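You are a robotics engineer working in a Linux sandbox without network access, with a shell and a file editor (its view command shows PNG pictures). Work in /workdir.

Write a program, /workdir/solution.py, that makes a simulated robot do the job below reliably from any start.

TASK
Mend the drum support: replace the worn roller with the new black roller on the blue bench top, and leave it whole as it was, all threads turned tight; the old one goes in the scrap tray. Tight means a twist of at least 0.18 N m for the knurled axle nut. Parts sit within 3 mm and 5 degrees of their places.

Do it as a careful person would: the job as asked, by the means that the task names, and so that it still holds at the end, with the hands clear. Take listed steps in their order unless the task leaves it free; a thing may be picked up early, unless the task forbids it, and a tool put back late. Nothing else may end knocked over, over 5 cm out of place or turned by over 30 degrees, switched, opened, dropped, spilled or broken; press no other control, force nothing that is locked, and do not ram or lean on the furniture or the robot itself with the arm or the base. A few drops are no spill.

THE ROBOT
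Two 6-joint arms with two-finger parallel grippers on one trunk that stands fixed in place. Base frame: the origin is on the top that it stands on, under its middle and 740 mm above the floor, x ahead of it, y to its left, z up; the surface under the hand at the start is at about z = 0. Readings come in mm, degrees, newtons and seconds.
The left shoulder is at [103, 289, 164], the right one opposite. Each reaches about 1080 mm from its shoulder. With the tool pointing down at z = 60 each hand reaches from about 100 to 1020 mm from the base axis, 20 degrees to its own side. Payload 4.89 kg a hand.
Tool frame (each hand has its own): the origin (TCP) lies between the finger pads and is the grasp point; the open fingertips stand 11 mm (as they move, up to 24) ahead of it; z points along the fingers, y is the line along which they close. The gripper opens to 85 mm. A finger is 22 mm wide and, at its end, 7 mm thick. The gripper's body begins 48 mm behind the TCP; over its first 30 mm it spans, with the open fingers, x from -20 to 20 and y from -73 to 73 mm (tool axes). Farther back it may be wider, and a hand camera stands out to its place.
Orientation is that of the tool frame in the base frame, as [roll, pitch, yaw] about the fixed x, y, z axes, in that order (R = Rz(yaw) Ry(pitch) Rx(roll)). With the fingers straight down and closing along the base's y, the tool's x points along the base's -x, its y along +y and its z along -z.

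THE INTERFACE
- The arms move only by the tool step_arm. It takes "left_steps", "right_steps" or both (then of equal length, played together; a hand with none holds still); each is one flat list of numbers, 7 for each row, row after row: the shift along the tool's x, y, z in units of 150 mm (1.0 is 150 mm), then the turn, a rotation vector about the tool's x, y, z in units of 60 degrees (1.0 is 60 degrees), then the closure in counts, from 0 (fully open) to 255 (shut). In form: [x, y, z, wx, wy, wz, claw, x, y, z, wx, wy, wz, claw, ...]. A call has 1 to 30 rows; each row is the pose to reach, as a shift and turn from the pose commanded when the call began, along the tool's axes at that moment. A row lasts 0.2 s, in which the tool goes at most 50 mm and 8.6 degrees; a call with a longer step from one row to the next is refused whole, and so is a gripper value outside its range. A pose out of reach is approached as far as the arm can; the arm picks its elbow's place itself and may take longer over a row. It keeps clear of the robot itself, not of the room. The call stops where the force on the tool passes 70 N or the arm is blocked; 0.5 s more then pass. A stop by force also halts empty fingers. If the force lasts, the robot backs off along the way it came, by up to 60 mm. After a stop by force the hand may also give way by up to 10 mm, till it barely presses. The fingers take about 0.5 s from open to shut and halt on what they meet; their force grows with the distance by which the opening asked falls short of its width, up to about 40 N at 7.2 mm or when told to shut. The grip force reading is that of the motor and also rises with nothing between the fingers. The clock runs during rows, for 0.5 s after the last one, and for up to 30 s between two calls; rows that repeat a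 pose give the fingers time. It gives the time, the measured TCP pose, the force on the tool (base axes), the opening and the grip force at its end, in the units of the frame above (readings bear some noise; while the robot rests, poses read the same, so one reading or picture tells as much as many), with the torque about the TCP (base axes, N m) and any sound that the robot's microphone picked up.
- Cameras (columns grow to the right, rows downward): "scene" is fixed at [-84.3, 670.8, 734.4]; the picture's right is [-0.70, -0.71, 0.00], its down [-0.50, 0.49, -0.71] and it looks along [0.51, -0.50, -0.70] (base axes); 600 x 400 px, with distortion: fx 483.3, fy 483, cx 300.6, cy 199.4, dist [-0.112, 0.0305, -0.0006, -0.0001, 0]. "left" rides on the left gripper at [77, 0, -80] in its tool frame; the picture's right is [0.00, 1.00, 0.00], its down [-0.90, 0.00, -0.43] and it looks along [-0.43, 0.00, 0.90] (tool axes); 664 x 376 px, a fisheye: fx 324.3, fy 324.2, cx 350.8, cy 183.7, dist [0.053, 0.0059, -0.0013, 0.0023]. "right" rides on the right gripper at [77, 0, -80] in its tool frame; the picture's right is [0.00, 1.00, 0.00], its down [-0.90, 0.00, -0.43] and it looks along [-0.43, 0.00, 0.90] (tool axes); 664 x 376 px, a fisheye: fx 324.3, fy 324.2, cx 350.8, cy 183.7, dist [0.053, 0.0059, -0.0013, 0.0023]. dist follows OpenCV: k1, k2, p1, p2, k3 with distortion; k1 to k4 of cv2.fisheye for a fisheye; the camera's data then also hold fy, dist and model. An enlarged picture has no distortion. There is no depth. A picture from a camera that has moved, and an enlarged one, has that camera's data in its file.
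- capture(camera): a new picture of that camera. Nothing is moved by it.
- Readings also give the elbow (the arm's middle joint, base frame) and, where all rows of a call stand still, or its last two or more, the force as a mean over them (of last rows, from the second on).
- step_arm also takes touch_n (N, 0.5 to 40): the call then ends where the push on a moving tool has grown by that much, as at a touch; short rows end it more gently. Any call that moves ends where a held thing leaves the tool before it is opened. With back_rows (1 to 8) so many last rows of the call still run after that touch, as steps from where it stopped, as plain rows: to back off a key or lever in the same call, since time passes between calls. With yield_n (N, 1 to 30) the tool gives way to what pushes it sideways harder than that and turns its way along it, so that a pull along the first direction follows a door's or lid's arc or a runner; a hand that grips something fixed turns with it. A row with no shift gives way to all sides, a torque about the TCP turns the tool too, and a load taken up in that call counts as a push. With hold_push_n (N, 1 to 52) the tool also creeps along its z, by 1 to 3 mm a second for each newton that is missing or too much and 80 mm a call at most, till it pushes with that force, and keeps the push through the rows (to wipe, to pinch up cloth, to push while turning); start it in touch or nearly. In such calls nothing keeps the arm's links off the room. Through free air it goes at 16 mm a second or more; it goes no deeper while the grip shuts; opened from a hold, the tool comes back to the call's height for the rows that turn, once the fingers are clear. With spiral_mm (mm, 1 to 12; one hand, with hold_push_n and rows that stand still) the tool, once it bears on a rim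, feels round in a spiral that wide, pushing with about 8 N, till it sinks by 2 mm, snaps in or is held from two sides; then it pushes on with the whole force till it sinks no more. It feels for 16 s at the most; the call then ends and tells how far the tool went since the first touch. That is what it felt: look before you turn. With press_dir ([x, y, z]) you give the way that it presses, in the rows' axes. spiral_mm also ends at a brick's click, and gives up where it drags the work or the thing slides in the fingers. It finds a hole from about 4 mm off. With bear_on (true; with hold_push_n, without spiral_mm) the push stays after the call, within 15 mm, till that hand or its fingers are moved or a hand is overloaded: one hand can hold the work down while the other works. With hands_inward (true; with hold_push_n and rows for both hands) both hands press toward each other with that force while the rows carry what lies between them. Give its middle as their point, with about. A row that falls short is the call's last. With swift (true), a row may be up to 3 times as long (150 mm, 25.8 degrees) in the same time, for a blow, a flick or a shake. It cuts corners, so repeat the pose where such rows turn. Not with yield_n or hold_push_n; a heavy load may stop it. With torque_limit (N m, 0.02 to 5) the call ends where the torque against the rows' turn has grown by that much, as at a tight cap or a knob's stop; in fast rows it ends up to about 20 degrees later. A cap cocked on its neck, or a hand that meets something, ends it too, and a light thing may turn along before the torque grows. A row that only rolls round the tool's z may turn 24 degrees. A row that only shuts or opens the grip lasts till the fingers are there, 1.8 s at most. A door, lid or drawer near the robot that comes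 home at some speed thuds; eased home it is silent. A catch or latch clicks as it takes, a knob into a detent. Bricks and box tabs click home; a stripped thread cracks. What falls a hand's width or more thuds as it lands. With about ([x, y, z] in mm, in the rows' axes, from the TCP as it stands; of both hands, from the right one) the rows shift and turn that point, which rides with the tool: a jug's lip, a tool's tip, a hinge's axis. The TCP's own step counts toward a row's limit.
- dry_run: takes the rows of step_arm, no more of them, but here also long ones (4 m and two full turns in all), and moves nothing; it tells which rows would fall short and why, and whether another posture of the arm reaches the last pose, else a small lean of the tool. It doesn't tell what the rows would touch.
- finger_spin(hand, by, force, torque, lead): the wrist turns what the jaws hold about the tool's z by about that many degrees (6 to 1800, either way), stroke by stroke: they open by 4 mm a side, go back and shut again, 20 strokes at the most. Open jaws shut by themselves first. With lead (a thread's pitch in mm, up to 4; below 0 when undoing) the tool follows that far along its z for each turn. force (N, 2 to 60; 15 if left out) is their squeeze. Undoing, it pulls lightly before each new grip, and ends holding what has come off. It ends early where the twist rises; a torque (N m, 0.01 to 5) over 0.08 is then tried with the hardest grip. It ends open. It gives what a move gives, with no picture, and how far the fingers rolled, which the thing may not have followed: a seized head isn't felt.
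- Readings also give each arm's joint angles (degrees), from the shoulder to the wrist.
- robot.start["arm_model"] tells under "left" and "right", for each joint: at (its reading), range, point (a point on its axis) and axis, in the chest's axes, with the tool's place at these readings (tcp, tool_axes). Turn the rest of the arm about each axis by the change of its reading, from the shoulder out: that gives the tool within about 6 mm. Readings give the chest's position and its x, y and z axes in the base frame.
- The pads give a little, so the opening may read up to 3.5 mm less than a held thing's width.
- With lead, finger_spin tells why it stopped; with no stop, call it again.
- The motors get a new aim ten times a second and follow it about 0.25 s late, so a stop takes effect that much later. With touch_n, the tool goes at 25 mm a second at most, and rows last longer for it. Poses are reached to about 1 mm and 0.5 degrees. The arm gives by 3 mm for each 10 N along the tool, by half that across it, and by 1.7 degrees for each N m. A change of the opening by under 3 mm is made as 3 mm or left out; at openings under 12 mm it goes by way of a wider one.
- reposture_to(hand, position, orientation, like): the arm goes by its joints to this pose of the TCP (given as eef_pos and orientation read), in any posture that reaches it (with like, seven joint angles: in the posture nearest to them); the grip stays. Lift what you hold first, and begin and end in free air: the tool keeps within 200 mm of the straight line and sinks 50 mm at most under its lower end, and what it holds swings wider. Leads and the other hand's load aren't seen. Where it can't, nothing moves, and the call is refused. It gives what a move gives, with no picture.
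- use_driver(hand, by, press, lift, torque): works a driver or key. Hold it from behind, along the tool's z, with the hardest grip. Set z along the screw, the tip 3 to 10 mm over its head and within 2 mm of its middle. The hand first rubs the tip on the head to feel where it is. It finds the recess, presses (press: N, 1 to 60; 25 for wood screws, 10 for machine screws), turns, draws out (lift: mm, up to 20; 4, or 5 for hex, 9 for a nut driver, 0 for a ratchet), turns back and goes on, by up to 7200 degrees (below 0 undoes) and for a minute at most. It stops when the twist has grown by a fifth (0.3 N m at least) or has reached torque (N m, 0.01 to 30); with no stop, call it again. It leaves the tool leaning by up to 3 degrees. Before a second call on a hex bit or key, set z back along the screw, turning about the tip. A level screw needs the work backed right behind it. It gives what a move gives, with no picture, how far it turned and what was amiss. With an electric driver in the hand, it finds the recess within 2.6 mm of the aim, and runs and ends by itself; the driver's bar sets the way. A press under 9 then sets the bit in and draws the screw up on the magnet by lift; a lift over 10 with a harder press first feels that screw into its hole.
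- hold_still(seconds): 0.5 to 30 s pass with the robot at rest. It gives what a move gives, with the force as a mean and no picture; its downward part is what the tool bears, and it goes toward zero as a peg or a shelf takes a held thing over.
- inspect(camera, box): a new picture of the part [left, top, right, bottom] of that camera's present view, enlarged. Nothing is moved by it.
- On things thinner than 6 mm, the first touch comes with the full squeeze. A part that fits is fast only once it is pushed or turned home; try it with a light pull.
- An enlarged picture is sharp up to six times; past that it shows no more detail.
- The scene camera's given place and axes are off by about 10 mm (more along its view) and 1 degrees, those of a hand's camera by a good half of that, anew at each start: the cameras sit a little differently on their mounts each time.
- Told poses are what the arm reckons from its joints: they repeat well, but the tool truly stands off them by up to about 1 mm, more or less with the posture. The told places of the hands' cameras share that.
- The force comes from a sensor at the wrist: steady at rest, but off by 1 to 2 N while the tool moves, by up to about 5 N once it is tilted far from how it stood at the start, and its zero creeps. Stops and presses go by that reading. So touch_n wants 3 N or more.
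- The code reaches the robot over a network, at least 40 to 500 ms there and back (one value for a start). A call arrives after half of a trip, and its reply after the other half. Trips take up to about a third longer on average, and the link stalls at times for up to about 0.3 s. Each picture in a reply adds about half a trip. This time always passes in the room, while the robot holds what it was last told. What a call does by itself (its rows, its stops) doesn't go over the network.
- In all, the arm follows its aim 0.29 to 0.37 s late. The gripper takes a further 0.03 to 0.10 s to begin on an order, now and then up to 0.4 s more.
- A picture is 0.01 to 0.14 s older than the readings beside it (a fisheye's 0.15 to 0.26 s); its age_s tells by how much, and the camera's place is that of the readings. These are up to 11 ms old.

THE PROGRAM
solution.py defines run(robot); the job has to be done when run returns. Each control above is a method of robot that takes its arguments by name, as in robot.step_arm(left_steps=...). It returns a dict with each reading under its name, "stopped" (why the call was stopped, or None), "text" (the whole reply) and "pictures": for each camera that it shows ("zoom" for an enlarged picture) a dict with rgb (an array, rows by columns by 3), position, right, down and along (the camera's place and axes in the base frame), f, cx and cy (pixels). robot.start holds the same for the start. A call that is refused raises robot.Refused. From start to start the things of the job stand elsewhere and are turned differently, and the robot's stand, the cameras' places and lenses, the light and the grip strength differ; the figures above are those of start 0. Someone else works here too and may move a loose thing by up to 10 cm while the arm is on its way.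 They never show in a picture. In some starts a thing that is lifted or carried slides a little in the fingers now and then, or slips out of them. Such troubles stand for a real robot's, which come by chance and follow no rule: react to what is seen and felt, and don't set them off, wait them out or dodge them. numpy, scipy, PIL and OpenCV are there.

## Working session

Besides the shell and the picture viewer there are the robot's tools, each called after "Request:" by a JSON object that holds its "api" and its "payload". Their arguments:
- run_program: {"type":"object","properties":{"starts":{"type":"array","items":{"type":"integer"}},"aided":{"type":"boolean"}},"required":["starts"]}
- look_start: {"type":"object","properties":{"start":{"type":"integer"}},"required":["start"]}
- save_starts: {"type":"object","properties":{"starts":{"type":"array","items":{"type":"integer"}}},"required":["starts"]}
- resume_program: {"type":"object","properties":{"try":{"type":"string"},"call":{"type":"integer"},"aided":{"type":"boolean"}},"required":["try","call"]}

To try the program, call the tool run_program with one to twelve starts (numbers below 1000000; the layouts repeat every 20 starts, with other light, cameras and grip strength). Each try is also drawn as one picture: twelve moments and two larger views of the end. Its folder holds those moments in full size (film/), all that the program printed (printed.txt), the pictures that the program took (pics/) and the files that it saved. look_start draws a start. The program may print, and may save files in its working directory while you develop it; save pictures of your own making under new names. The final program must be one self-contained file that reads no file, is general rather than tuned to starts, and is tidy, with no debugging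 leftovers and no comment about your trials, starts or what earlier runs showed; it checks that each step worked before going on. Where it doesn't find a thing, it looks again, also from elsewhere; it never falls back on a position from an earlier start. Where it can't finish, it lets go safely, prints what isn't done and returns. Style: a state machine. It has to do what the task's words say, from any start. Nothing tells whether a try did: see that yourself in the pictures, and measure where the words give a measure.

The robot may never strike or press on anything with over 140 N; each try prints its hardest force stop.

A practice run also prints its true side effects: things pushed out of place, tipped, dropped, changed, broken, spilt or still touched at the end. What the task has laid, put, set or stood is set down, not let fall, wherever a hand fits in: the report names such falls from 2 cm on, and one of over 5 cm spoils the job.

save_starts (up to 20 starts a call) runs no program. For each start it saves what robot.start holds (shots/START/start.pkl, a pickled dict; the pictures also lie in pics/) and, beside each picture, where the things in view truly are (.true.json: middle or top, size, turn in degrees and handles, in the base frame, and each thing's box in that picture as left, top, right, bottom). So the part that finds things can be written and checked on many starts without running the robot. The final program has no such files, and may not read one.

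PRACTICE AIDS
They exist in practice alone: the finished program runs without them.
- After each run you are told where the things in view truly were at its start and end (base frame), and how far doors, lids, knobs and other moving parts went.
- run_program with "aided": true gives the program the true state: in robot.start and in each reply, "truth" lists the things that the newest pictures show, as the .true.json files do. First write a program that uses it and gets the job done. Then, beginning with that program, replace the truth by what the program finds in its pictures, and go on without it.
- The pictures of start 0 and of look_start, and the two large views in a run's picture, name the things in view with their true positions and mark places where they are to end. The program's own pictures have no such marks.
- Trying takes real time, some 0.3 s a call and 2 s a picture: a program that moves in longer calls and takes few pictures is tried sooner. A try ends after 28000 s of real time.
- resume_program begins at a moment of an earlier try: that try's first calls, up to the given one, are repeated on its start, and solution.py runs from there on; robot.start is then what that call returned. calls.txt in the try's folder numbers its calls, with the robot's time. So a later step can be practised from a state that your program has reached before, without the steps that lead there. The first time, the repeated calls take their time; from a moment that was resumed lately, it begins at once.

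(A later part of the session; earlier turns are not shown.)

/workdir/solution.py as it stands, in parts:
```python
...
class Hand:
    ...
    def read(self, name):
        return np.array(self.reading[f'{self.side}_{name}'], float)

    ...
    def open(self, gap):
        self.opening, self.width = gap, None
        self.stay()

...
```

Request:
{"api": "run_program", "payload": {"starts": [144,145,146,147,148,149,150,151,152,153]}}

```text
start 144: the program ran to its end; ended at 616 s after 341 calls; force stops 0; side effects: none; picture: runs/035_start144/film.png
truly, at the start (base frame, mm): black roller middle [208.0, 282.0, 13.0], turned 150.0 degrees; keeper ring middle [252.0, 150.0, 48.0], turned -90.0 degrees; black roller middle [252.0, -10.0, 29.0], turned -90.0 degrees; keeper ring middle [252.0, -10.0, 48.0], turned -90.0 degrees; knurled axle nut middle [252.0, 150.0, 60.0], turned -90.0 degrees; fluff cap middle [252.0, 150.0, 79.0], turned -90.0 degrees; knurled axle nut middle [252.0, -10.0, 60.0], turned -90.0 degrees; fluff cap middle [252.0, -10.0, 79.0], turned -90.0 degrees; worn roller middle [252.0, 150.0, 29.0], turned -90.0 degrees; drum scrap top [343.0, -217.0, 4.0], turned -51.0 degrees; leaflet middle [459.0, 121.0, 133.0], turned -89.0 degrees; scrap tray middle [343.0, -217.0, 14.0], turned -51.0 degrees
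truly, at the end (base frame, mm): black roller middle [251.0, 151.0, 29.0], turned 161.0 degrees; keeper ring middle [251.0, 151.0, 48.0], turned -83.0 degrees; black roller middle [252.0, -9.0, 29.0], turned -90.0 degrees; keeper ring middle [252.0, -9.0, 48.0], turned -90.0 degrees; knurled axle nut middle [251.0, 151.0, 60.0], turned -94.0 degrees; fluff cap middle [251.0, 151.0, 79.0], turned -89.0 degrees; knurled axle nut middle [252.0, -9.0, 60.0], turned -108.0 degrees; fluff cap middle [252.0, -9.0, 79.0], turned -90.0 degrees; worn roller middle [338.0, -215.0, 17.0], turned -74.0 degrees; drum scrap top [343.0, -217.0, 4.0], turned -51.0 degrees; drum support bracket middle [253.0, 71.0, 40.0], turned -90.0 degrees; leaflet middle [459.0, 121.0, 133.0], turned -89.0 degrees
new roller: it slipped out of the fingers.
The drum support is mended.

start 145: the program ran to its end; ended at 467 s after 268 calls; force stops 0; side effects: none; picture: runs/035_start145/film.png
truly, at the start (base frame, mm): black roller middle [295.0, 327.0, 13.0], turned -31.0 degrees; keeper ring middle [352.0, 100.0, 48.0], turned -90.0 degrees; black roller middle [352.0, -60.0, 29.0], turned -90.0 degrees; keeper ring middle [352.0, -60.0, 48.0], turned -90.0 degrees; knurled axle nut middle [352.0, 100.0, 60.0], turned -90.0 degrees; fluff cap middle [352.0, 100.0, 79.0], turned -90.0 degrees; knurled axle nut middle [352.0, -60.0, 60.0], turned -90.0 degrees; fluff cap middle [352.0, -60.0, 79.0], turned -90.0 degrees; worn roller middle [352.0, 100.0, 29.0], turned -90.0 degrees; drum scrap top [340.0, -250.0, 4.0], turned -60.0 degrees; leaflet middle [595.0, 7.0, 133.0], turned -90.0 degrees; scrap tray middle [340.0, -250.0, 14.0], turned -60.0 degrees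; drum support bracket middle [354.0, 20.0, 40.0], turned -90.0 degrees
truly, at the end (base frame, mm): black roller middle [351.0, 100.0, 29.0], turned -31.0 degrees; keeper ring middle [351.0, 101.0, 48.0], turned -90.0 degrees; black roller middle [351.0, -59.0, 29.0], turned -90.0 degrees; keeper ring middle [351.0, -59.0, 48.0], turned -90.0 degrees; knurled axle nut middle [351.0, 101.0, 60.0], turned -94.0 degrees; fluff cap middle [351.0, 101.0, 79.0], turned -90.0 degrees; knurled axle nut middle [351.0, -59.0, 60.0], turned -108.0 degrees; fluff cap middle [351.0, -59.0, 79.0], turned -90.0 degrees; worn roller middle [337.0, -248.0, 17.0], turned -90.0 degrees; drum scrap top [340.0, -250.0, 4.0], turned -60.0 degrees; drum support bracket middle [353.0, 21.0, 40.0], turned -90.0 degrees; leaflet middle [595.0, 7.0, 133.0], turned -90.0 degrees; scrap tray middle [340.0, -250.0, 14.0], turned -60.0 degrees
The drum support is mended.

start 146: the program ran to its end; ended at 431 s after 264 calls; force stops 0; side effects: none; picture: runs/035_start146/film.png
truly, at the start (base frame, mm): black roller middle [251.0, -32.0, 13.0], turned -117.0 degrees; keeper ring middle [352.0, 100.0, 48.0], turned -90.0 degrees; black roller middle [352.0, -60.0, 29.0], turned -90.0 degrees; keeper ring middle [352.0, -60.0, 48.0], turned -90.0 degrees; knurled axle nut middle [352.0, 100.0, 60.0], turned -90.0 degrees; fluff cap middle [352.0, 100.0, 79.0], turned -90.0 degrees; knurled axle nut middle [352.0, -60.0, 60.0], turned -90.0 degrees; fluff cap middle [352.0, -60.0, 79.0], turned -90.0 degrees; worn roller middle [352.0, 100.0, 29.0], turned -90.0 degrees; drum scrap top [442.0, -280.0, 4.0], turned -83.0 degrees; leaflet middle [609.0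, 108.0, 133.0], turned -87.0 degrees; scrap tray middle [442.0, -280.0, 14.0], turned -83.0 degrees; drum support bracket middle [354.0, 20.0, 40.0], turned -90.0 degrees
truly, at the end (base frame, mm): black roller middle [352.0, 100.0, 29.0], turned -116.0 degrees; keeper ring middle [352.0, 100.0, 48.0], turned -90.0 degrees; black roller middle [352.0, -60.0, 29.0], turned -90.0 degrees; keeper ring middle [352.0, -60.0, 48.0], turned -90.0 degrees; knurled axle nut middle [351.0, 100.0, 60.0], turned -94.0 degrees; fluff cap middle [351.0, 100.0, 79.0], turned -90.0 degrees; knurled axle nut middle [352.0, -60.0, 60.0], turned -109.0 degrees; fluff cap middle [352.0, -60.0, 79.0], turned -90.0 degrees; worn roller middle [440.0, -276.0, 17.0], turned -91.0 degrees; drum scrap top [442.0, -280.0, 4.0], turned -83.0 degrees; drum support bracket middle [353.0, 20.0, 40.0], turned -90.0 degrees; leaflet middle [609.0, 108.0, 133.0], turned -87.0 degrees
The drum support is mended.

start 147: the program ran to its end; ended at 543 s after 289 calls; force stops 0; side effects: none; picture: runs/035_start147/film.png
truly, at the start (base frame, mm): black roller middle [283.0, 141.0, 13.0], turned 24.0 degrees; keeper ring middle [252.0, 0.0, 48.0], turned -90.0 degrees; black roller middle [252.0, -160.0, 29.0], turned -90.0 degrees; keeper ring middle [252.0, -160.0, 48.0], turned -90.0 degrees; knurled axle nut middle [252.0, 0.0, 60.0], turned -90.0 degrees; fluff cap middle [252.0, 0.0, 79.0], turned -90.0 degrees; knurled axle nut middle [252.0, -160.0, 60.0], turned -90.0 degrees; fluff cap middle [252.0, -160.0, 79.0], turned -90.0 degrees; worn roller middle [252.0, 0.0, 29.0], turned -90.0 degrees; drum scrap top [235.0, -360.0, 4.0], turned -78.0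 degrees; leaflet middle [498.0, 16.0, 133.0], turned -78.0 degrees; drum support bracket middle [254.0, -80.0, 40.0], turned -90.0 degrees
truly, at the end (base frame, mm): black roller middle [250.0, 0.0, 29.0], turned 23.0 degrees; keeper ring middle [251.0, 0.0, 48.0], turned -90.0 degrees; black roller middle [252.0, -160.0, 29.0], turned -90.0 degrees; keeper ring middle [252.0, -160.0, 48.0], turned -90.0 degrees; knurled axle nut middle [251.0, 0.0, 60.0], turned -139.0 degrees; fluff cap middle [251.0, 0.0, 79.0], turned -90.0 degrees; knurled axle nut middle [252.0, -160.0, 60.0], turned -110.0 degrees; fluff cap middle [252.0, -160.0, 79.0], turned -90.0 degrees; worn roller middle [232.0, -357.0, 17.0], turned -89.0 degrees; drum scrap top [235.0, -360.0, 4.0], turned -78.0 degrees; drum support bracket middle [253.0, -80.0, 40.0], turned -90.0 degrees; leaflet middle [498.0, 16.0, 133.0], turned -78.0 degrees; scrap tray middle [235.0, -360.0, 14.0], turned -78.0 degrees
knurled nut: the fingers did not find it.
The drum support is mended.

start 148: the program ran to its end; ended at 448 s after 266 calls; force stops 0; side effects: none; picture: runs/035_start148/film.png
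truly, at the start (base frame, mm): black roller middle [363.0, 242.0, 13.0], turned -100.0 degrees; keeper ring middle [352.0, 50.0, 48.0], turned -90.0 degrees; black roller middle [352.0, -110.0, 29.0], turned -90.0 degrees; keeper ring middle [352.0, -110.0, 48.0], turned -90.0 degrees; knurled axle nut middle [352.0, 50.0, 60.0], turned -90.0 degrees; fluff cap middle [352.0, 50.0, 79.0], turned -90.0 degrees; knurled axle nut middle [352.0, -110.0, 60.0], turned -90.0 degrees; fluff cap middle [352.0, -110.0, 79.0], turned -90.0 degrees; worn roller middle [352.0, 50.0, 29.0], turned -90.0 degrees; drum scrap top [316.0, -273.0, 4.0], turned -78.0 degrees; leaflet middle [615.0, -6.0, 133.0], turned -90.0 degrees; drum support bracket middle [354.0, -30.0, 40.0], turned -90.0 degrees; scrap tray middle [316.0, -273.0, 14.0], turned -78.0 degrees
truly, at the end (base frame, mm): black roller middle [352.0, 50.0, 29.0], turned -100.0 degrees; keeper ring middle [352.0, 50.0, 48.0], turned -90.0 degrees; black roller middle [352.0, -109.0, 29.0], turned -90.0 degrees; keeper ring middle [352.0, -109.0, 48.0], turned -90.0 degrees; knurled axle nut middle [352.0, 51.0, 60.0], turned -97.0 degrees; fluff cap middle [352.0, 51.0, 79.0], turned -84.0 degrees; knurled axle nut middle [352.0, -109.0, 60.0], turned -109.0 degrees; fluff cap middle [352.0, -109.0, 79.0], turned -90.0 degrees; worn roller middle [315.0, -269.0, 17.0], turned -90.0 degrees; drum scrap top [316.0, -273.0, 4.0], turned -78.0 degrees; drum support bracket middle [354.0, -29.0, 40.0], turned -90.0 degrees; leaflet middle [615.0, -6.0, 133.0], turned -90.0 degrees; scrap tray middle [316.0, -273.0, 14.0], turned -78.0 degrees
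The drum support is mended.

start 149: the program ran to its end; ended at 466 s after 274 calls; force stops 0; side effects: none; picture: runs/035_start149/film.png
truly, at the start (base frame, mm): black roller middle [260.0, 253.0, 13.0], turned 59.0 degrees; keeper ring middle [252.0, 100.0, 48.0], turned -90.0 degrees; black roller middle [252.0, -60.0, 29.0], turned -90.0 degrees; keeper ring middle [252.0, -60.0, 48.0], turned -90.0 degrees; knurled axle nut middle [252.0, 100.0, 60.0], turned -90.0 degrees; fluff cap middle [252.0, 100.0, 79.0], turned -90.0 degrees; knurled axle nut middle [252.0, -60.0, 60.0], turned -90.0 degrees; fluff cap middle [252.0, -60.0, 79.0], turned -90.0 degrees; worn roller middle [252.0, 100.0, 29.0], turned -90.0 degrees; drum scrap top [321.0, -291.0, 4.0], turned -125.0 degrees; leaflet middle [439.0, 89.0, 133.0], turned -92.0 degrees; scrap tray middle [321.0, -291.0, 14.0], turned -125.0 degrees
truly, at the end (base frame, mm): black roller middle [253.0, 100.0, 29.0], turned 59.0 degrees; keeper ring middle [253.0, 101.0, 48.0], turned -90.0 degrees; black roller middle [252.0, -59.0, 29.0], turned -90.0 degrees; keeper ring middle [252.0, -59.0, 48.0], turned -90.0 degrees; knurled axle nut middle [252.0, 101.0, 60.0], turned -91.0 degrees; fluff cap middle [252.0, 101.0, 79.0], turned -90.0 degrees; knurled axle nut middle [252.0, -59.0, 60.0], turned -110.0 degrees; fluff cap middle [252.0, -59.0, 79.0], turned -90.0 degrees; worn roller middle [320.0, -289.0, 17.0], turned -105.0 degrees; drum scrap top [321.0, -291.0, 4.0], turned -125.0 degrees; leaflet middle [439.0, 89.0, 133.0], turned -92.0 degrees; drum support bracket middle [254.0, 21.0, 40.0], turned -90.0 degrees
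The drum support is mended.

start 150: the program ran to its end; ended at 481 s after 276 calls; force stops 0; side effects: none; picture: runs/035_start150/film.png
truly, at the start (base frame, mm): black roller middle [201.0, 124.0, 13.0], turned 75.0 degrees; keeper ring middle [352.0, 50.0, 48.0], turned -90.0 degrees; black roller middle [352.0, -110.0, 29.0], turned -90.0 degrees; keeper ring middle [352.0, -110.0, 48.0], turned -90.0 degrees; knurled axle nut middle [352.0, 50.0, 60.0], turned -90.0 degrees; fluff cap middle [352.0, 50.0, 79.0], turned -90.0 degrees; knurled axle nut middle [352.0, -110.0, 60.0], turned -90.0 degrees; fluff cap middle [352.0, -110.0, 79.0], turned -90.0 degrees; worn roller middle [352.0, 50.0, 29.0], turned -90.0 degrees; drum scrap top [355.0, -335.0, 4.0], turned -107.0 degrees; leaflet middle [584.0, 33.0, 133.0], turned -86.0 degrees; scrap tray middle [355.0, -335.0, 14.0], turned -107.0 degrees; drum support bracket middle [354.0, -30.0, 40.0], turned -90.0 degrees
truly, at the end (base frame, mm): black roller middle [353.0, 51.0, 29.0], turned 76.0 degrees; keeper ring middle [352.0, 50.0, 48.0], turned -90.0 degrees; black roller middle [352.0, -109.0, 29.0], turned -90.0 degrees; keeper ring middle [352.0, -110.0, 48.0], turned -90.0 degrees; knurled axle nut middle [352.0, 50.0, 60.0], turned -92.0 degrees; fluff cap middle [352.0, 50.0, 79.0], turned -90.0 degrees; knurled axle nut middle [352.0, -110.0, 60.0], turned -109.0 degrees; fluff cap middle [352.0, -110.0, 79.0], turned -90.0 degrees; worn roller middle [352.0, -332.0, 17.0], turned -90.0 degrees; drum scrap top [355.0, -335.0, 4.0], turned -107.0 degrees; drum support bracket middle [354.0, -30.0, 40.0], turned -90.0 degrees; leaflet middle [584.0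, 33.0, 133.0], turned -86.0 degrees
The drum support is mended.

start 151: the program ran to its end; ended at 563 s after 281 calls; force stops 0; side effects: none; picture: runs/035_start151/film.png
truly, at the start (base frame, mm): black roller middle [177.0, 206.0, 13.0], turned 68.0 degrees; keeper ring middle [352.0, 150.0, 48.0], turned -90.0 degrees; black roller middle [352.0, -10.0, 29.0], turned -90.0 degrees; keeper ring middle [352.0, -10.0, 48.0], turned -90.0 degrees; knurled axle nut middle [352.0, 150.0, 60.0], turned -90.0 degrees; fluff cap middle [352.0, 150.0, 79.0], turned -90.0 degrees; knurled axle nut middle [352.0, -10.0, 60.0], turned -90.0 degrees; fluff cap middle [352.0, -10.0, 79.0], turned -90.0 degrees; worn roller middle [352.0, 150.0, 29.0], turned -90.0 degrees; drum scrap top [386.0, -199.0, 4.0], turned -81.0 degrees; leaflet middle [554.0, 183.0, 133.0], turned -104.0 degrees; scrap tray middle [386.0, -199.0, 14.0], turned -81.0 degrees; drum support bracket middle [354.0, 70.0, 40.0], turned -90.0 degrees
truly, at the end (base frame, mm): black roller middle [351.0, 150.0, 29.0], turned 69.0 degrees; keeper ring middle [351.0, 151.0, 48.0], turned -89.0 degrees; black roller middle [351.0, -9.0, 29.0], turned -90.0 degrees; keeper ring middle [351.0, -10.0, 48.0], turned -90.0 degrees; knurled axle nut middle [351.0, 150.0, 60.0], turned -98.0 degrees; fluff cap middle [351.0, 150.0, 79.0], turned -90.0 degrees; knurled axle nut middle [351.0, -10.0, 60.0], turned -107.0 degrees; fluff cap middle [351.0, -10.0, 79.0], turned -90.0 degrees; worn roller middle [385.0, -199.0, 17.0], turned -90.0 degrees; drum scrap top [386.0, -199.0, 4.0], turned -81.0 degrees; drum support bracket middle [353.0, 71.0, 40.0], turned -90.0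 degrees; leaflet middle [554.0, 183.0, 133.0], turned -104.0 degrees; scrap tray middle [386.0, -199.0, 14.0], turned -81.0 degrees
The drum support is mended.

start 152: the program ran to its end; ended at 614 s after 340 calls; force stops 0; side effects: none; picture: runs/035_start152/film.png
truly, at the start (base frame, mm): black roller middle [266.0, 319.0, 13.0], turned -52.0 degrees; keeper ring middle [202.0, 150.0, 48.0], turned -90.0 degrees; black roller middle [202.0, -10.0, 29.0], turned -90.0 degrees; keeper ring middle [202.0, -10.0, 48.0], turned -90.0 degrees; knurled axle nut middle [202.0, 150.0, 60.0], turned -90.0 degrees; fluff cap middle [202.0, 150.0, 79.0], turned -90.0 degrees; knurled axle nut middle [202.0, -10.0, 60.0], turned -90.0 degrees; fluff cap middle [202.0, -10.0, 79.0], turned -90.0 degrees; worn roller middle [202.0, 150.0, 29.0], turned -90.0 degrees; leaflet middle [437.0, 16.0, 133.0], turned -104.0 degrees
truly, at the end (base frame, mm): black roller middle [202.0, 150.0, 29.0], turned -53.0 degrees; keeper ring middle [201.0, 151.0, 48.0], turned -96.0 degrees; black roller middle [202.0, -9.0, 29.0], turned -90.0 degrees; keeper ring middle [202.0, -9.0, 48.0], turned -90.0 degrees; knurled axle nut middle [202.0, 151.0, 60.0], turned -120.0 degrees; fluff cap middle [202.0, 151.0, 79.0], turned -72.0 degrees; knurled axle nut middle [202.0, -9.0, 60.0], turned -111.0 degrees; fluff cap middle [202.0, -9.0, 79.0], turned -90.0 degrees; worn roller middle [100.0, -202.0, 17.0], turned -89.0 degrees; drum scrap top [103.0, -205.0, 4.0], turned -80.0 degrees; drum support bracket middle [204.0, 71.0, 40.0], turned -90.0 degrees; leaflet middle [437.0, 16.0, 133.0], turned -104.0 degrees; scrap tray middle [103.0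, -205.0, 14.0], turned -80.0 degrees
keeper ring: it slipped out of the fingers.
The drum support is mended.

start 153: the program ran to its end; ended at 552 s after 314 calls; force stops 0; side effects: none; picture: runs/035_start153/film.png
truly, at the start (base frame, mm): black roller middle [512.0, 208.0, 13.0], turned 39.0 degrees; keeper ring middle [352.0, 100.0, 48.0], turned -90.0 degrees; black roller middle [352.0, -60.0, 29.0], turned -90.0 degrees; keeper ring middle [352.0, -60.0, 48.0], turned -90.0 degrees; knurled axle nut middle [352.0, 100.0, 60.0], turned -90.0 degrees; fluff cap middle [352.0, 100.0, 79.0], turned -90.0 degrees; knurled axle nut middle [352.0, -60.0, 60.0], turned -90.0 degrees; fluff cap middle [352.0, -60.0, 79.0], turned -90.0 degrees; worn roller middle [352.0, 100.0, 29.0], turned -90.0 degrees; drum scrap top [272.0, -282.0, 4.0], turned -95.0 degrees; leaflet middle [579.0, -67.0, 133.0], turned -86.0 degrees; drum support bracket middle [354.0, 20.0, 40.0], turned -90.0 degrees; scrap tray middle [272.0, -282.0, 14.0], turned -95.0 degrees
truly, at the end (base frame, mm): black roller middle [352.0, 100.0, 29.0], turned 114.0 degrees; keeper ring middle [351.0, 101.0, 48.0], turned -151.0 degrees; black roller middle [352.0, -59.0, 29.0], turned -90.0 degrees; keeper ring middle [352.0, -59.0, 48.0], turned -90.0 degrees; knurled axle nut middle [351.0, 101.0, 60.0], turned -94.0 degrees; fluff cap middle [351.0, 101.0, 79.0], turned -91.0 degrees; knurled axle nut middle [352.0, -59.0, 60.0], turned -110.0 degrees; fluff cap middle [352.0, -59.0, 79.0], turned -90.0 degrees; worn roller middle [269.0, -280.0, 17.0], turned -90.0 degrees; drum scrap top [272.0, -282.0, 4.0], turned -95.0 degrees; drum support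 bracket middle [353.0, 21.0, 40.0], turned -90.0 degrees; leaflet middle [579.0, -67.0, 133.0], turned -86.0 degrees
keeper ring: the fingers did not find it.
The drum support is mended.
```

View /workdir/runs/035_start144/film.png

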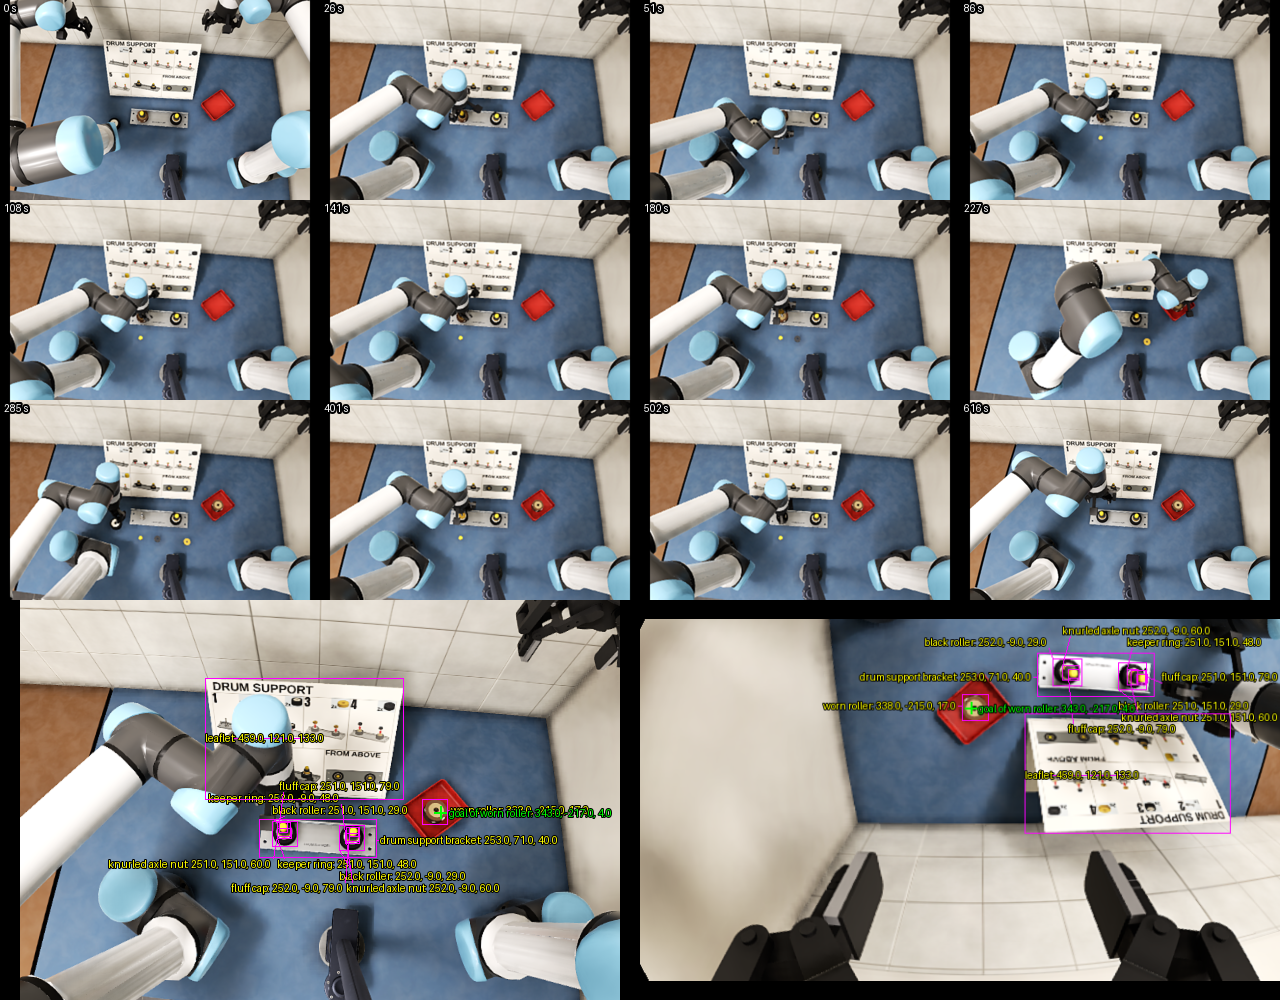

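View /workdir/runs/035_start152/film.png

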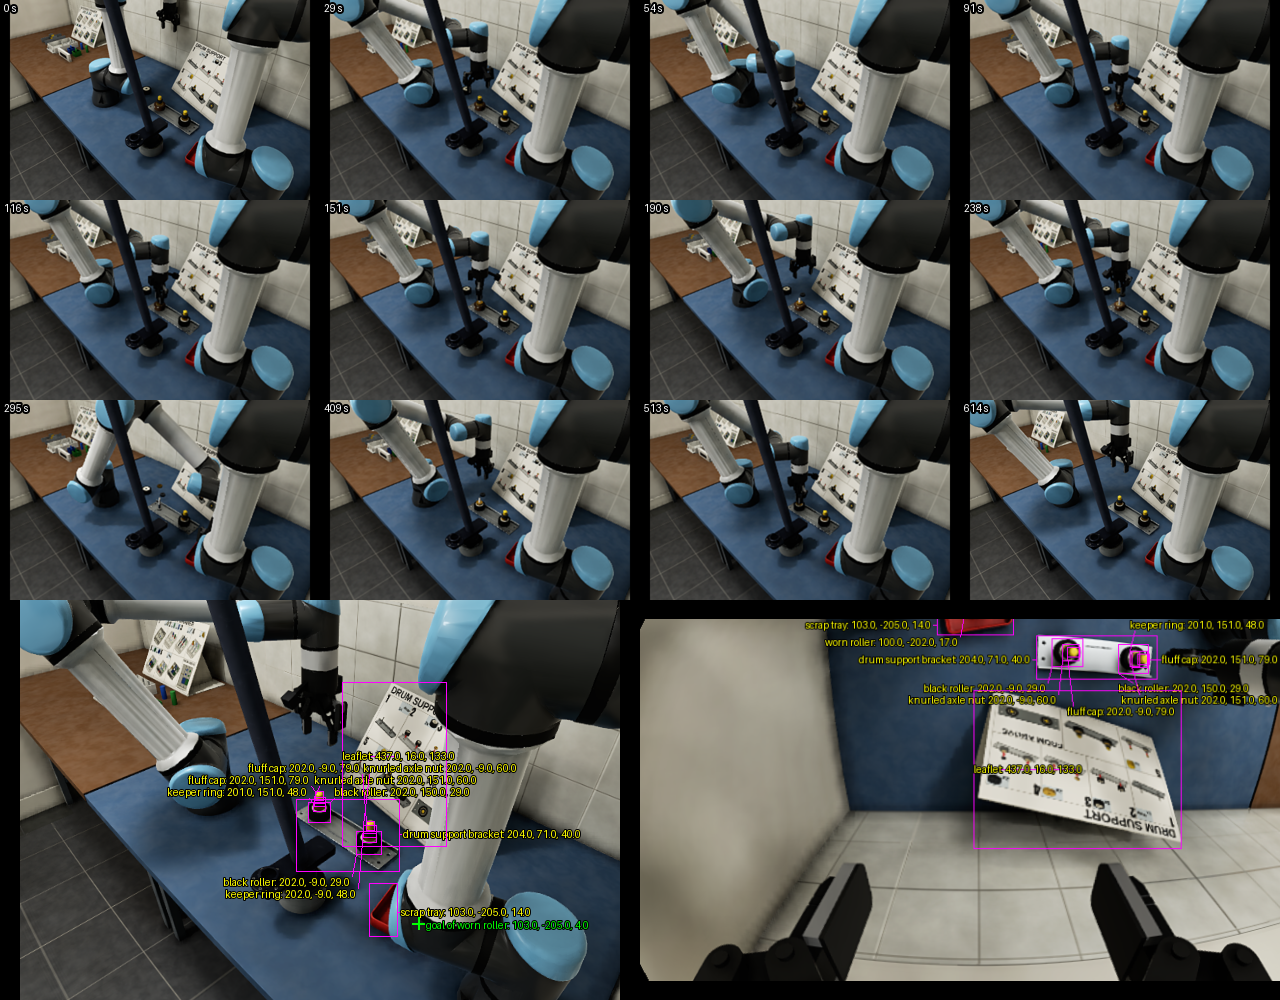

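```bash
cd /workdir; ls -t dev/*.py | head -8; ls runs/033_start126 runs/034_start133; cat runs/034_start133/printed.txt | head -40; for s in 144 147 152; do tail -n 2 runs/035_start$s/calls.txt | cut -c1-200; done
```

```text
dev/p3_job.py
dev/p1_vision.py
dev/p2_hand.py
dev/slips.py
dev/t_wall2.py
dev/t_wall.py
dev/t_cal.py
dev/t_room.py
runs/033_start126:
calls.txt
film
film.png
pics
printed.txt
solution.py

runs/034_start133:
calls.txt
film
film.png
pics
printed.txt
solution.py
[('black roller', 0), ('keeper ring', 0), ('black roller', 0), ('keeper ring', 0), ('knurled axle nut', 0), ('fluff cap', 0), ('knurled axle nut', 0), ('fluff cap', 0), ('worn roller', 0), ('drum scrap', None), ('drum support bracket', 0), ('leaflet', 0)]
[351.0, 101.0, 60.0] zero 0.01 [0.02, -0.16, -0.17, -0.14, -0.15, -0.13, -0.05, -0.07, -0.07, -0.06, -0.07, -0.04, -0.02]
[352.0, -59.0, 60.0] zero 0.02 [0.0, -0.19, -0.19, -0.15, -0.14, -0.15, -0.09, -0.1, -0.1, -0.06, -0.06, -0.06, -0.04]
340 613.3 s inspect
341 615.4 s step_arm
288 541.0 s inspect
289 543.1 s step_arm
339 611.6 s inspect
340 613.8 s step_arm
```

```bash
cd /workdir; diff dev/old/final_c.py runs/034_start133/solution.py | sed -n 's/^> \?//p' > dev/probe_tail.py; cat dev/probe_tail.py; cat dev/old/final_d.py dev/probe_tail.py > solution.py; python -c "compile(open('/workdir/solution.py').read(),'s','exec')"
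```

```text
def run(robot):
    r = robot.start
    pic = robot.capture(camera='left')['pictures']['left']
    model = r.get('arm_model') or {'left': {'point': [[103, 289, 0]]}}
    robot.start = {**r, 'pictures': {'left': pic}, 'arm_model': model}
    hand = Hand(robot, 'left')
    truth = robot.capture(camera='left')['truth']
    print([(t['name'], t.get('tilt')) for t in truth])
    nuts = [t['centre'] for t in truth if t['name'] == 'knurled axle nut']
    for nut in sorted(nuts, key=lambda c: -c[1]):
        hand.opening = NUT.opening
        hand.move(Pose(at(nut, 140), 0, 0))
        hand.move(Pose(at(nut, 90), 0, 0), touch_n=5)
        hand.move(Pose(at(nut, 79), 0, 0), touch_n=5)
        zero = hand.read('wrist_torque')[2]
        hand.grip(29.4)
        out = [round(float(hand.read('wrist_torque')[2]), 2)]
        for _ in range(12):
            hand.roll(2)
            out.append(round(float(hand.read('wrist_torque')[2]), 2))
        print(nut, 'zero', zero, out)
        hand.open(NUT.opening)
        hand.move(Pose(at(nut, 140), hand.pose.yaw, 0))
```

Request:
{"api": "resume_program", "payload": {"try": "035_start144", "call": 341, "aided": true}}

```text
start 144: the program ran to its end; ended at 666 s after 38 calls; force stops 0; side effects: none; picture: runs/036_start144/film.png
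truly, at the start (base frame, mm): black roller middle [208.0, 282.0, 13.0], turned 150.0 degrees; keeper ring middle [252.0, 150.0, 48.0], turned -90.0 degrees; black roller middle [252.0, -10.0, 29.0], turned -90.0 degrees; keeper ring middle [252.0, -10.0, 48.0], turned -90.0 degrees; knurled axle nut middle [252.0, 150.0, 60.0], turned -90.0 degrees; fluff cap middle [252.0, 150.0, 79.0], turned -90.0 degrees; knurled axle nut middle [252.0, -10.0, 60.0], turned -90.0 degrees; fluff cap middle [252.0, -10.0, 79.0], turned -90.0 degrees; worn roller middle [252.0, 150.0, 29.0], turned -90.0 degrees; drum scrap top [343.0, -217.0, 4.0], turned -51.0 degrees; leaflet middle [459.0, 121.0, 133.0], turned -89.0 degrees; scrap tray middle [343.0, -217.0, 14.0], turned -51.0 degrees
truly, at the end (base frame, mm): black roller middle [251.0, 151.0, 29.0], turned 161.0 degrees; keeper ring middle [250.0, 151.0, 48.0], turned -83.0 degrees; black roller middle [252.0, -9.0, 29.0], turned -90.0 degrees; keeper ring middle [252.0, -9.0, 48.0], turned -90.0 degrees; knurled axle nut middle [251.0, 151.0, 60.0], turned -81.0 degrees; fluff cap middle [251.0, 151.0, 79.0], turned -89.0 degrees; knurled axle nut middle [252.0, -9.0, 60.0], turned -84.0 degrees; fluff cap middle [252.0, -9.0, 79.0], turned -90.0 degrees; worn roller middle [338.0, -215.0, 17.0], turned -74.0 degrees; drum scrap top [343.0, -217.0, 4.0], turned -51.0 degrees; drum support bracket middle [253.0, 71.0, 40.0], turned -90.0 degrees; leaflet middle [459.0, 121.0, 133.0], turned -89.0 degrees; scrap tray middle [343.0, -217.0, 14.0], turned -51.0 degrees
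[('black roller', 0), ('keeper ring', 0), ('black roller', 0), ('keeper ring', 0), ('knurled axle nut', 0), ('fluff cap', 0), ('knurled axle nut', 0), ('fluff cap', 0), ('worn roller', 0), ('drum scrap', None), ('drum support bracket', 0), ('leaflet', 0)]
[251.0, 151.0, 60.0] zero 0.03 [0.03, -0.18, -0.2, -0.17, -0.07, -0.16, -0.24, -0.21, -0.11, -0.18, -0.15, -0.12, -0.11]
[252.0, -9.0, 60.0] zero 0.04 [-0.05, -0.24, -0.22, -0.17, -0.13, -0.1, -0.13, -0.11, -0.1, -0.05, -0.07, -0.06, -0.05]
```

Request:
{"api": "resume_program", "payload": {"try": "035_start147", "call": 289, "aided": true}}

```text
start 147: the program ran to its end; ended at 596 s after 38 calls; force stops 0; side effects: none; picture: runs/037_start147/film.png
truly, at the start (base frame, mm): black roller middle [283.0, 141.0, 13.0], turned 24.0 degrees; keeper ring middle [252.0, 0.0, 48.0], turned -90.0 degrees; black roller middle [252.0, -160.0, 29.0], turned -90.0 degrees; keeper ring middle [252.0, -160.0, 48.0], turned -90.0 degrees; knurled axle nut middle [252.0, 0.0, 60.0], turned -90.0 degrees; fluff cap middle [252.0, 0.0, 79.0], turned -90.0 degrees; knurled axle nut middle [252.0, -160.0, 60.0], turned -90.0 degrees; fluff cap middle [252.0, -160.0, 79.0], turned -90.0 degrees; worn roller middle [252.0, 0.0, 29.0], turned -90.0 degrees; drum scrap top [235.0, -360.0, 4.0], turned -78.0 degrees; leaflet middle [498.0, 16.0, 133.0], turned -78.0 degrees; drum support bracket middle [254.0, -80.0, 40.0], turned -90.0 degrees
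truly, at the end (base frame, mm): black roller middle [250.0, 0.0, 29.0], turned 23.0 degrees; keeper ring middle [251.0, 0.0, 48.0], turned -90.0 degrees; black roller middle [252.0, -159.0, 29.0], turned -90.0 degrees; keeper ring middle [252.0, -160.0, 48.0], turned -90.0 degrees; knurled axle nut middle [251.0, 0.0, 60.0], turned -115.0 degrees; fluff cap middle [251.0, 0.0, 79.0], turned -90.0 degrees; knurled axle nut middle [252.0, -160.0, 60.0], turned -86.0 degrees; fluff cap middle [252.0, -160.0, 79.0], turned -90.0 degrees; worn roller middle [232.0, -357.0, 17.0], turned -89.0 degrees; drum scrap top [235.0, -360.0, 4.0], turned -78.0 degrees; drum support bracket middle [253.0, -79.0, 40.0], turned -90.0 degrees; scrap tray middle [235.0, -360.0, 14.0], turned -78.0 degrees; leaflet middle [498.0, 16.0, 133.0], turned -78.0 degrees
[('black roller', 0), ('keeper ring', 0), ('black roller', 0), ('keeper ring', 0), ('knurled axle nut', 0), ('fluff cap', 0), ('knurled axle nut', 0), ('fluff cap', 0), ('worn roller', 0), ('drum scrap', None), ('drum support bracket', 0), ('leaflet', 0), ('scrap tray', 0)]
[251.0, 0.0, 60.0] zero 0.0 [-0.08, -0.25, -0.25, -0.22, -0.21, -0.18, -0.16, -0.13, -0.12, -0.11, -0.08, -0.1, -0.08]
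[252.0, -160.0, 60.0] zero 0.0 [-0.02, -0.26, -0.28, -0.2, -0.23, -0.15, -0.14, -0.13, -0.12, -0.09, -0.1, -0.08, -0.09]
```

Request:
{"api": "resume_program", "payload": {"try": "035_start152", "call": 340, "aided": true}}

```text
start 152: the program ran to its end; ended at 666 s after 38 calls; force stops 0; side effects: none; picture: runs/038_start152/film.png
truly, at the start (base frame, mm): black roller middle [266.0, 319.0, 13.0], turned -52.0 degrees; keeper ring middle [202.0, 150.0, 48.0], turned -90.0 degrees; black roller middle [202.0, -10.0, 29.0], turned -90.0 degrees; keeper ring middle [202.0, -10.0, 48.0], turned -90.0 degrees; knurled axle nut middle [202.0, 150.0, 60.0], turned -90.0 degrees; fluff cap middle [202.0, 150.0, 79.0], turned -90.0 degrees; knurled axle nut middle [202.0, -10.0, 60.0], turned -90.0 degrees; fluff cap middle [202.0, -10.0, 79.0], turned -90.0 degrees; worn roller middle [202.0, 150.0, 29.0], turned -90.0 degrees; leaflet middle [437.0, 16.0, 133.0], turned -104.0 degrees
truly, at the end (base frame, mm): black roller middle [202.0, 150.0, 29.0], turned -53.0 degrees; keeper ring middle [201.0, 151.0, 48.0], turned -96.0 degrees; black roller middle [202.0, -9.0, 29.0], turned -90.0 degrees; keeper ring middle [202.0, -9.0, 48.0], turned -90.0 degrees; knurled axle nut middle [202.0, 151.0, 60.0], turned -98.0 degrees; fluff cap middle [202.0, 151.0, 79.0], turned -72.0 degrees; knurled axle nut middle [202.0, -9.0, 60.0], turned -87.0 degrees; fluff cap middle [202.0, -9.0, 79.0], turned -90.0 degrees; worn roller middle [100.0, -202.0, 17.0], turned -89.0 degrees; drum scrap top [103.0, -205.0, 4.0], turned -80.0 degrees; drum support bracket middle [204.0, 71.0, 40.0], turned -90.0 degrees; leaflet middle [437.0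, 16.0, 133.0], turned -104.0 degrees; scrap tray middle [103.0, -205.0, 14.0], turned -80.0 degrees
[('black roller', 0), ('keeper ring', 0), ('black roller', 0), ('keeper ring', 0), ('knurled axle nut', 0), ('fluff cap', 0), ('knurled axle nut', 0), ('fluff cap', 0), ('worn roller', 0), ('drum scrap', None), ('drum support bracket', 0), ('leaflet', 0), ('scrap tray', 0)]
[202.0, 151.0, 60.0] zero 0.0 [0.04, -0.27, -0.3, -0.24, -0.22, -0.13, -0.15, -0.12, -0.12, -0.07, -0.12, -0.06, -0.06]
[202.0, -9.0, 60.0] zero 0.01 [-0.01, -0.29, -0.26, -0.23, -0.18, -0.18, -0.15, -0.12, -0.1, -0.12, -0.1, -0.09, -0.07]
```

```bash
cd /workdir; cp dev/old/final_d.py solution.py; cmp solution.py runs/035_start144/solution.py && echo same; grep -n "dbg\|truth\|open(" solution.py | grep -v "hand.open\|def open"
```

```text
same
```

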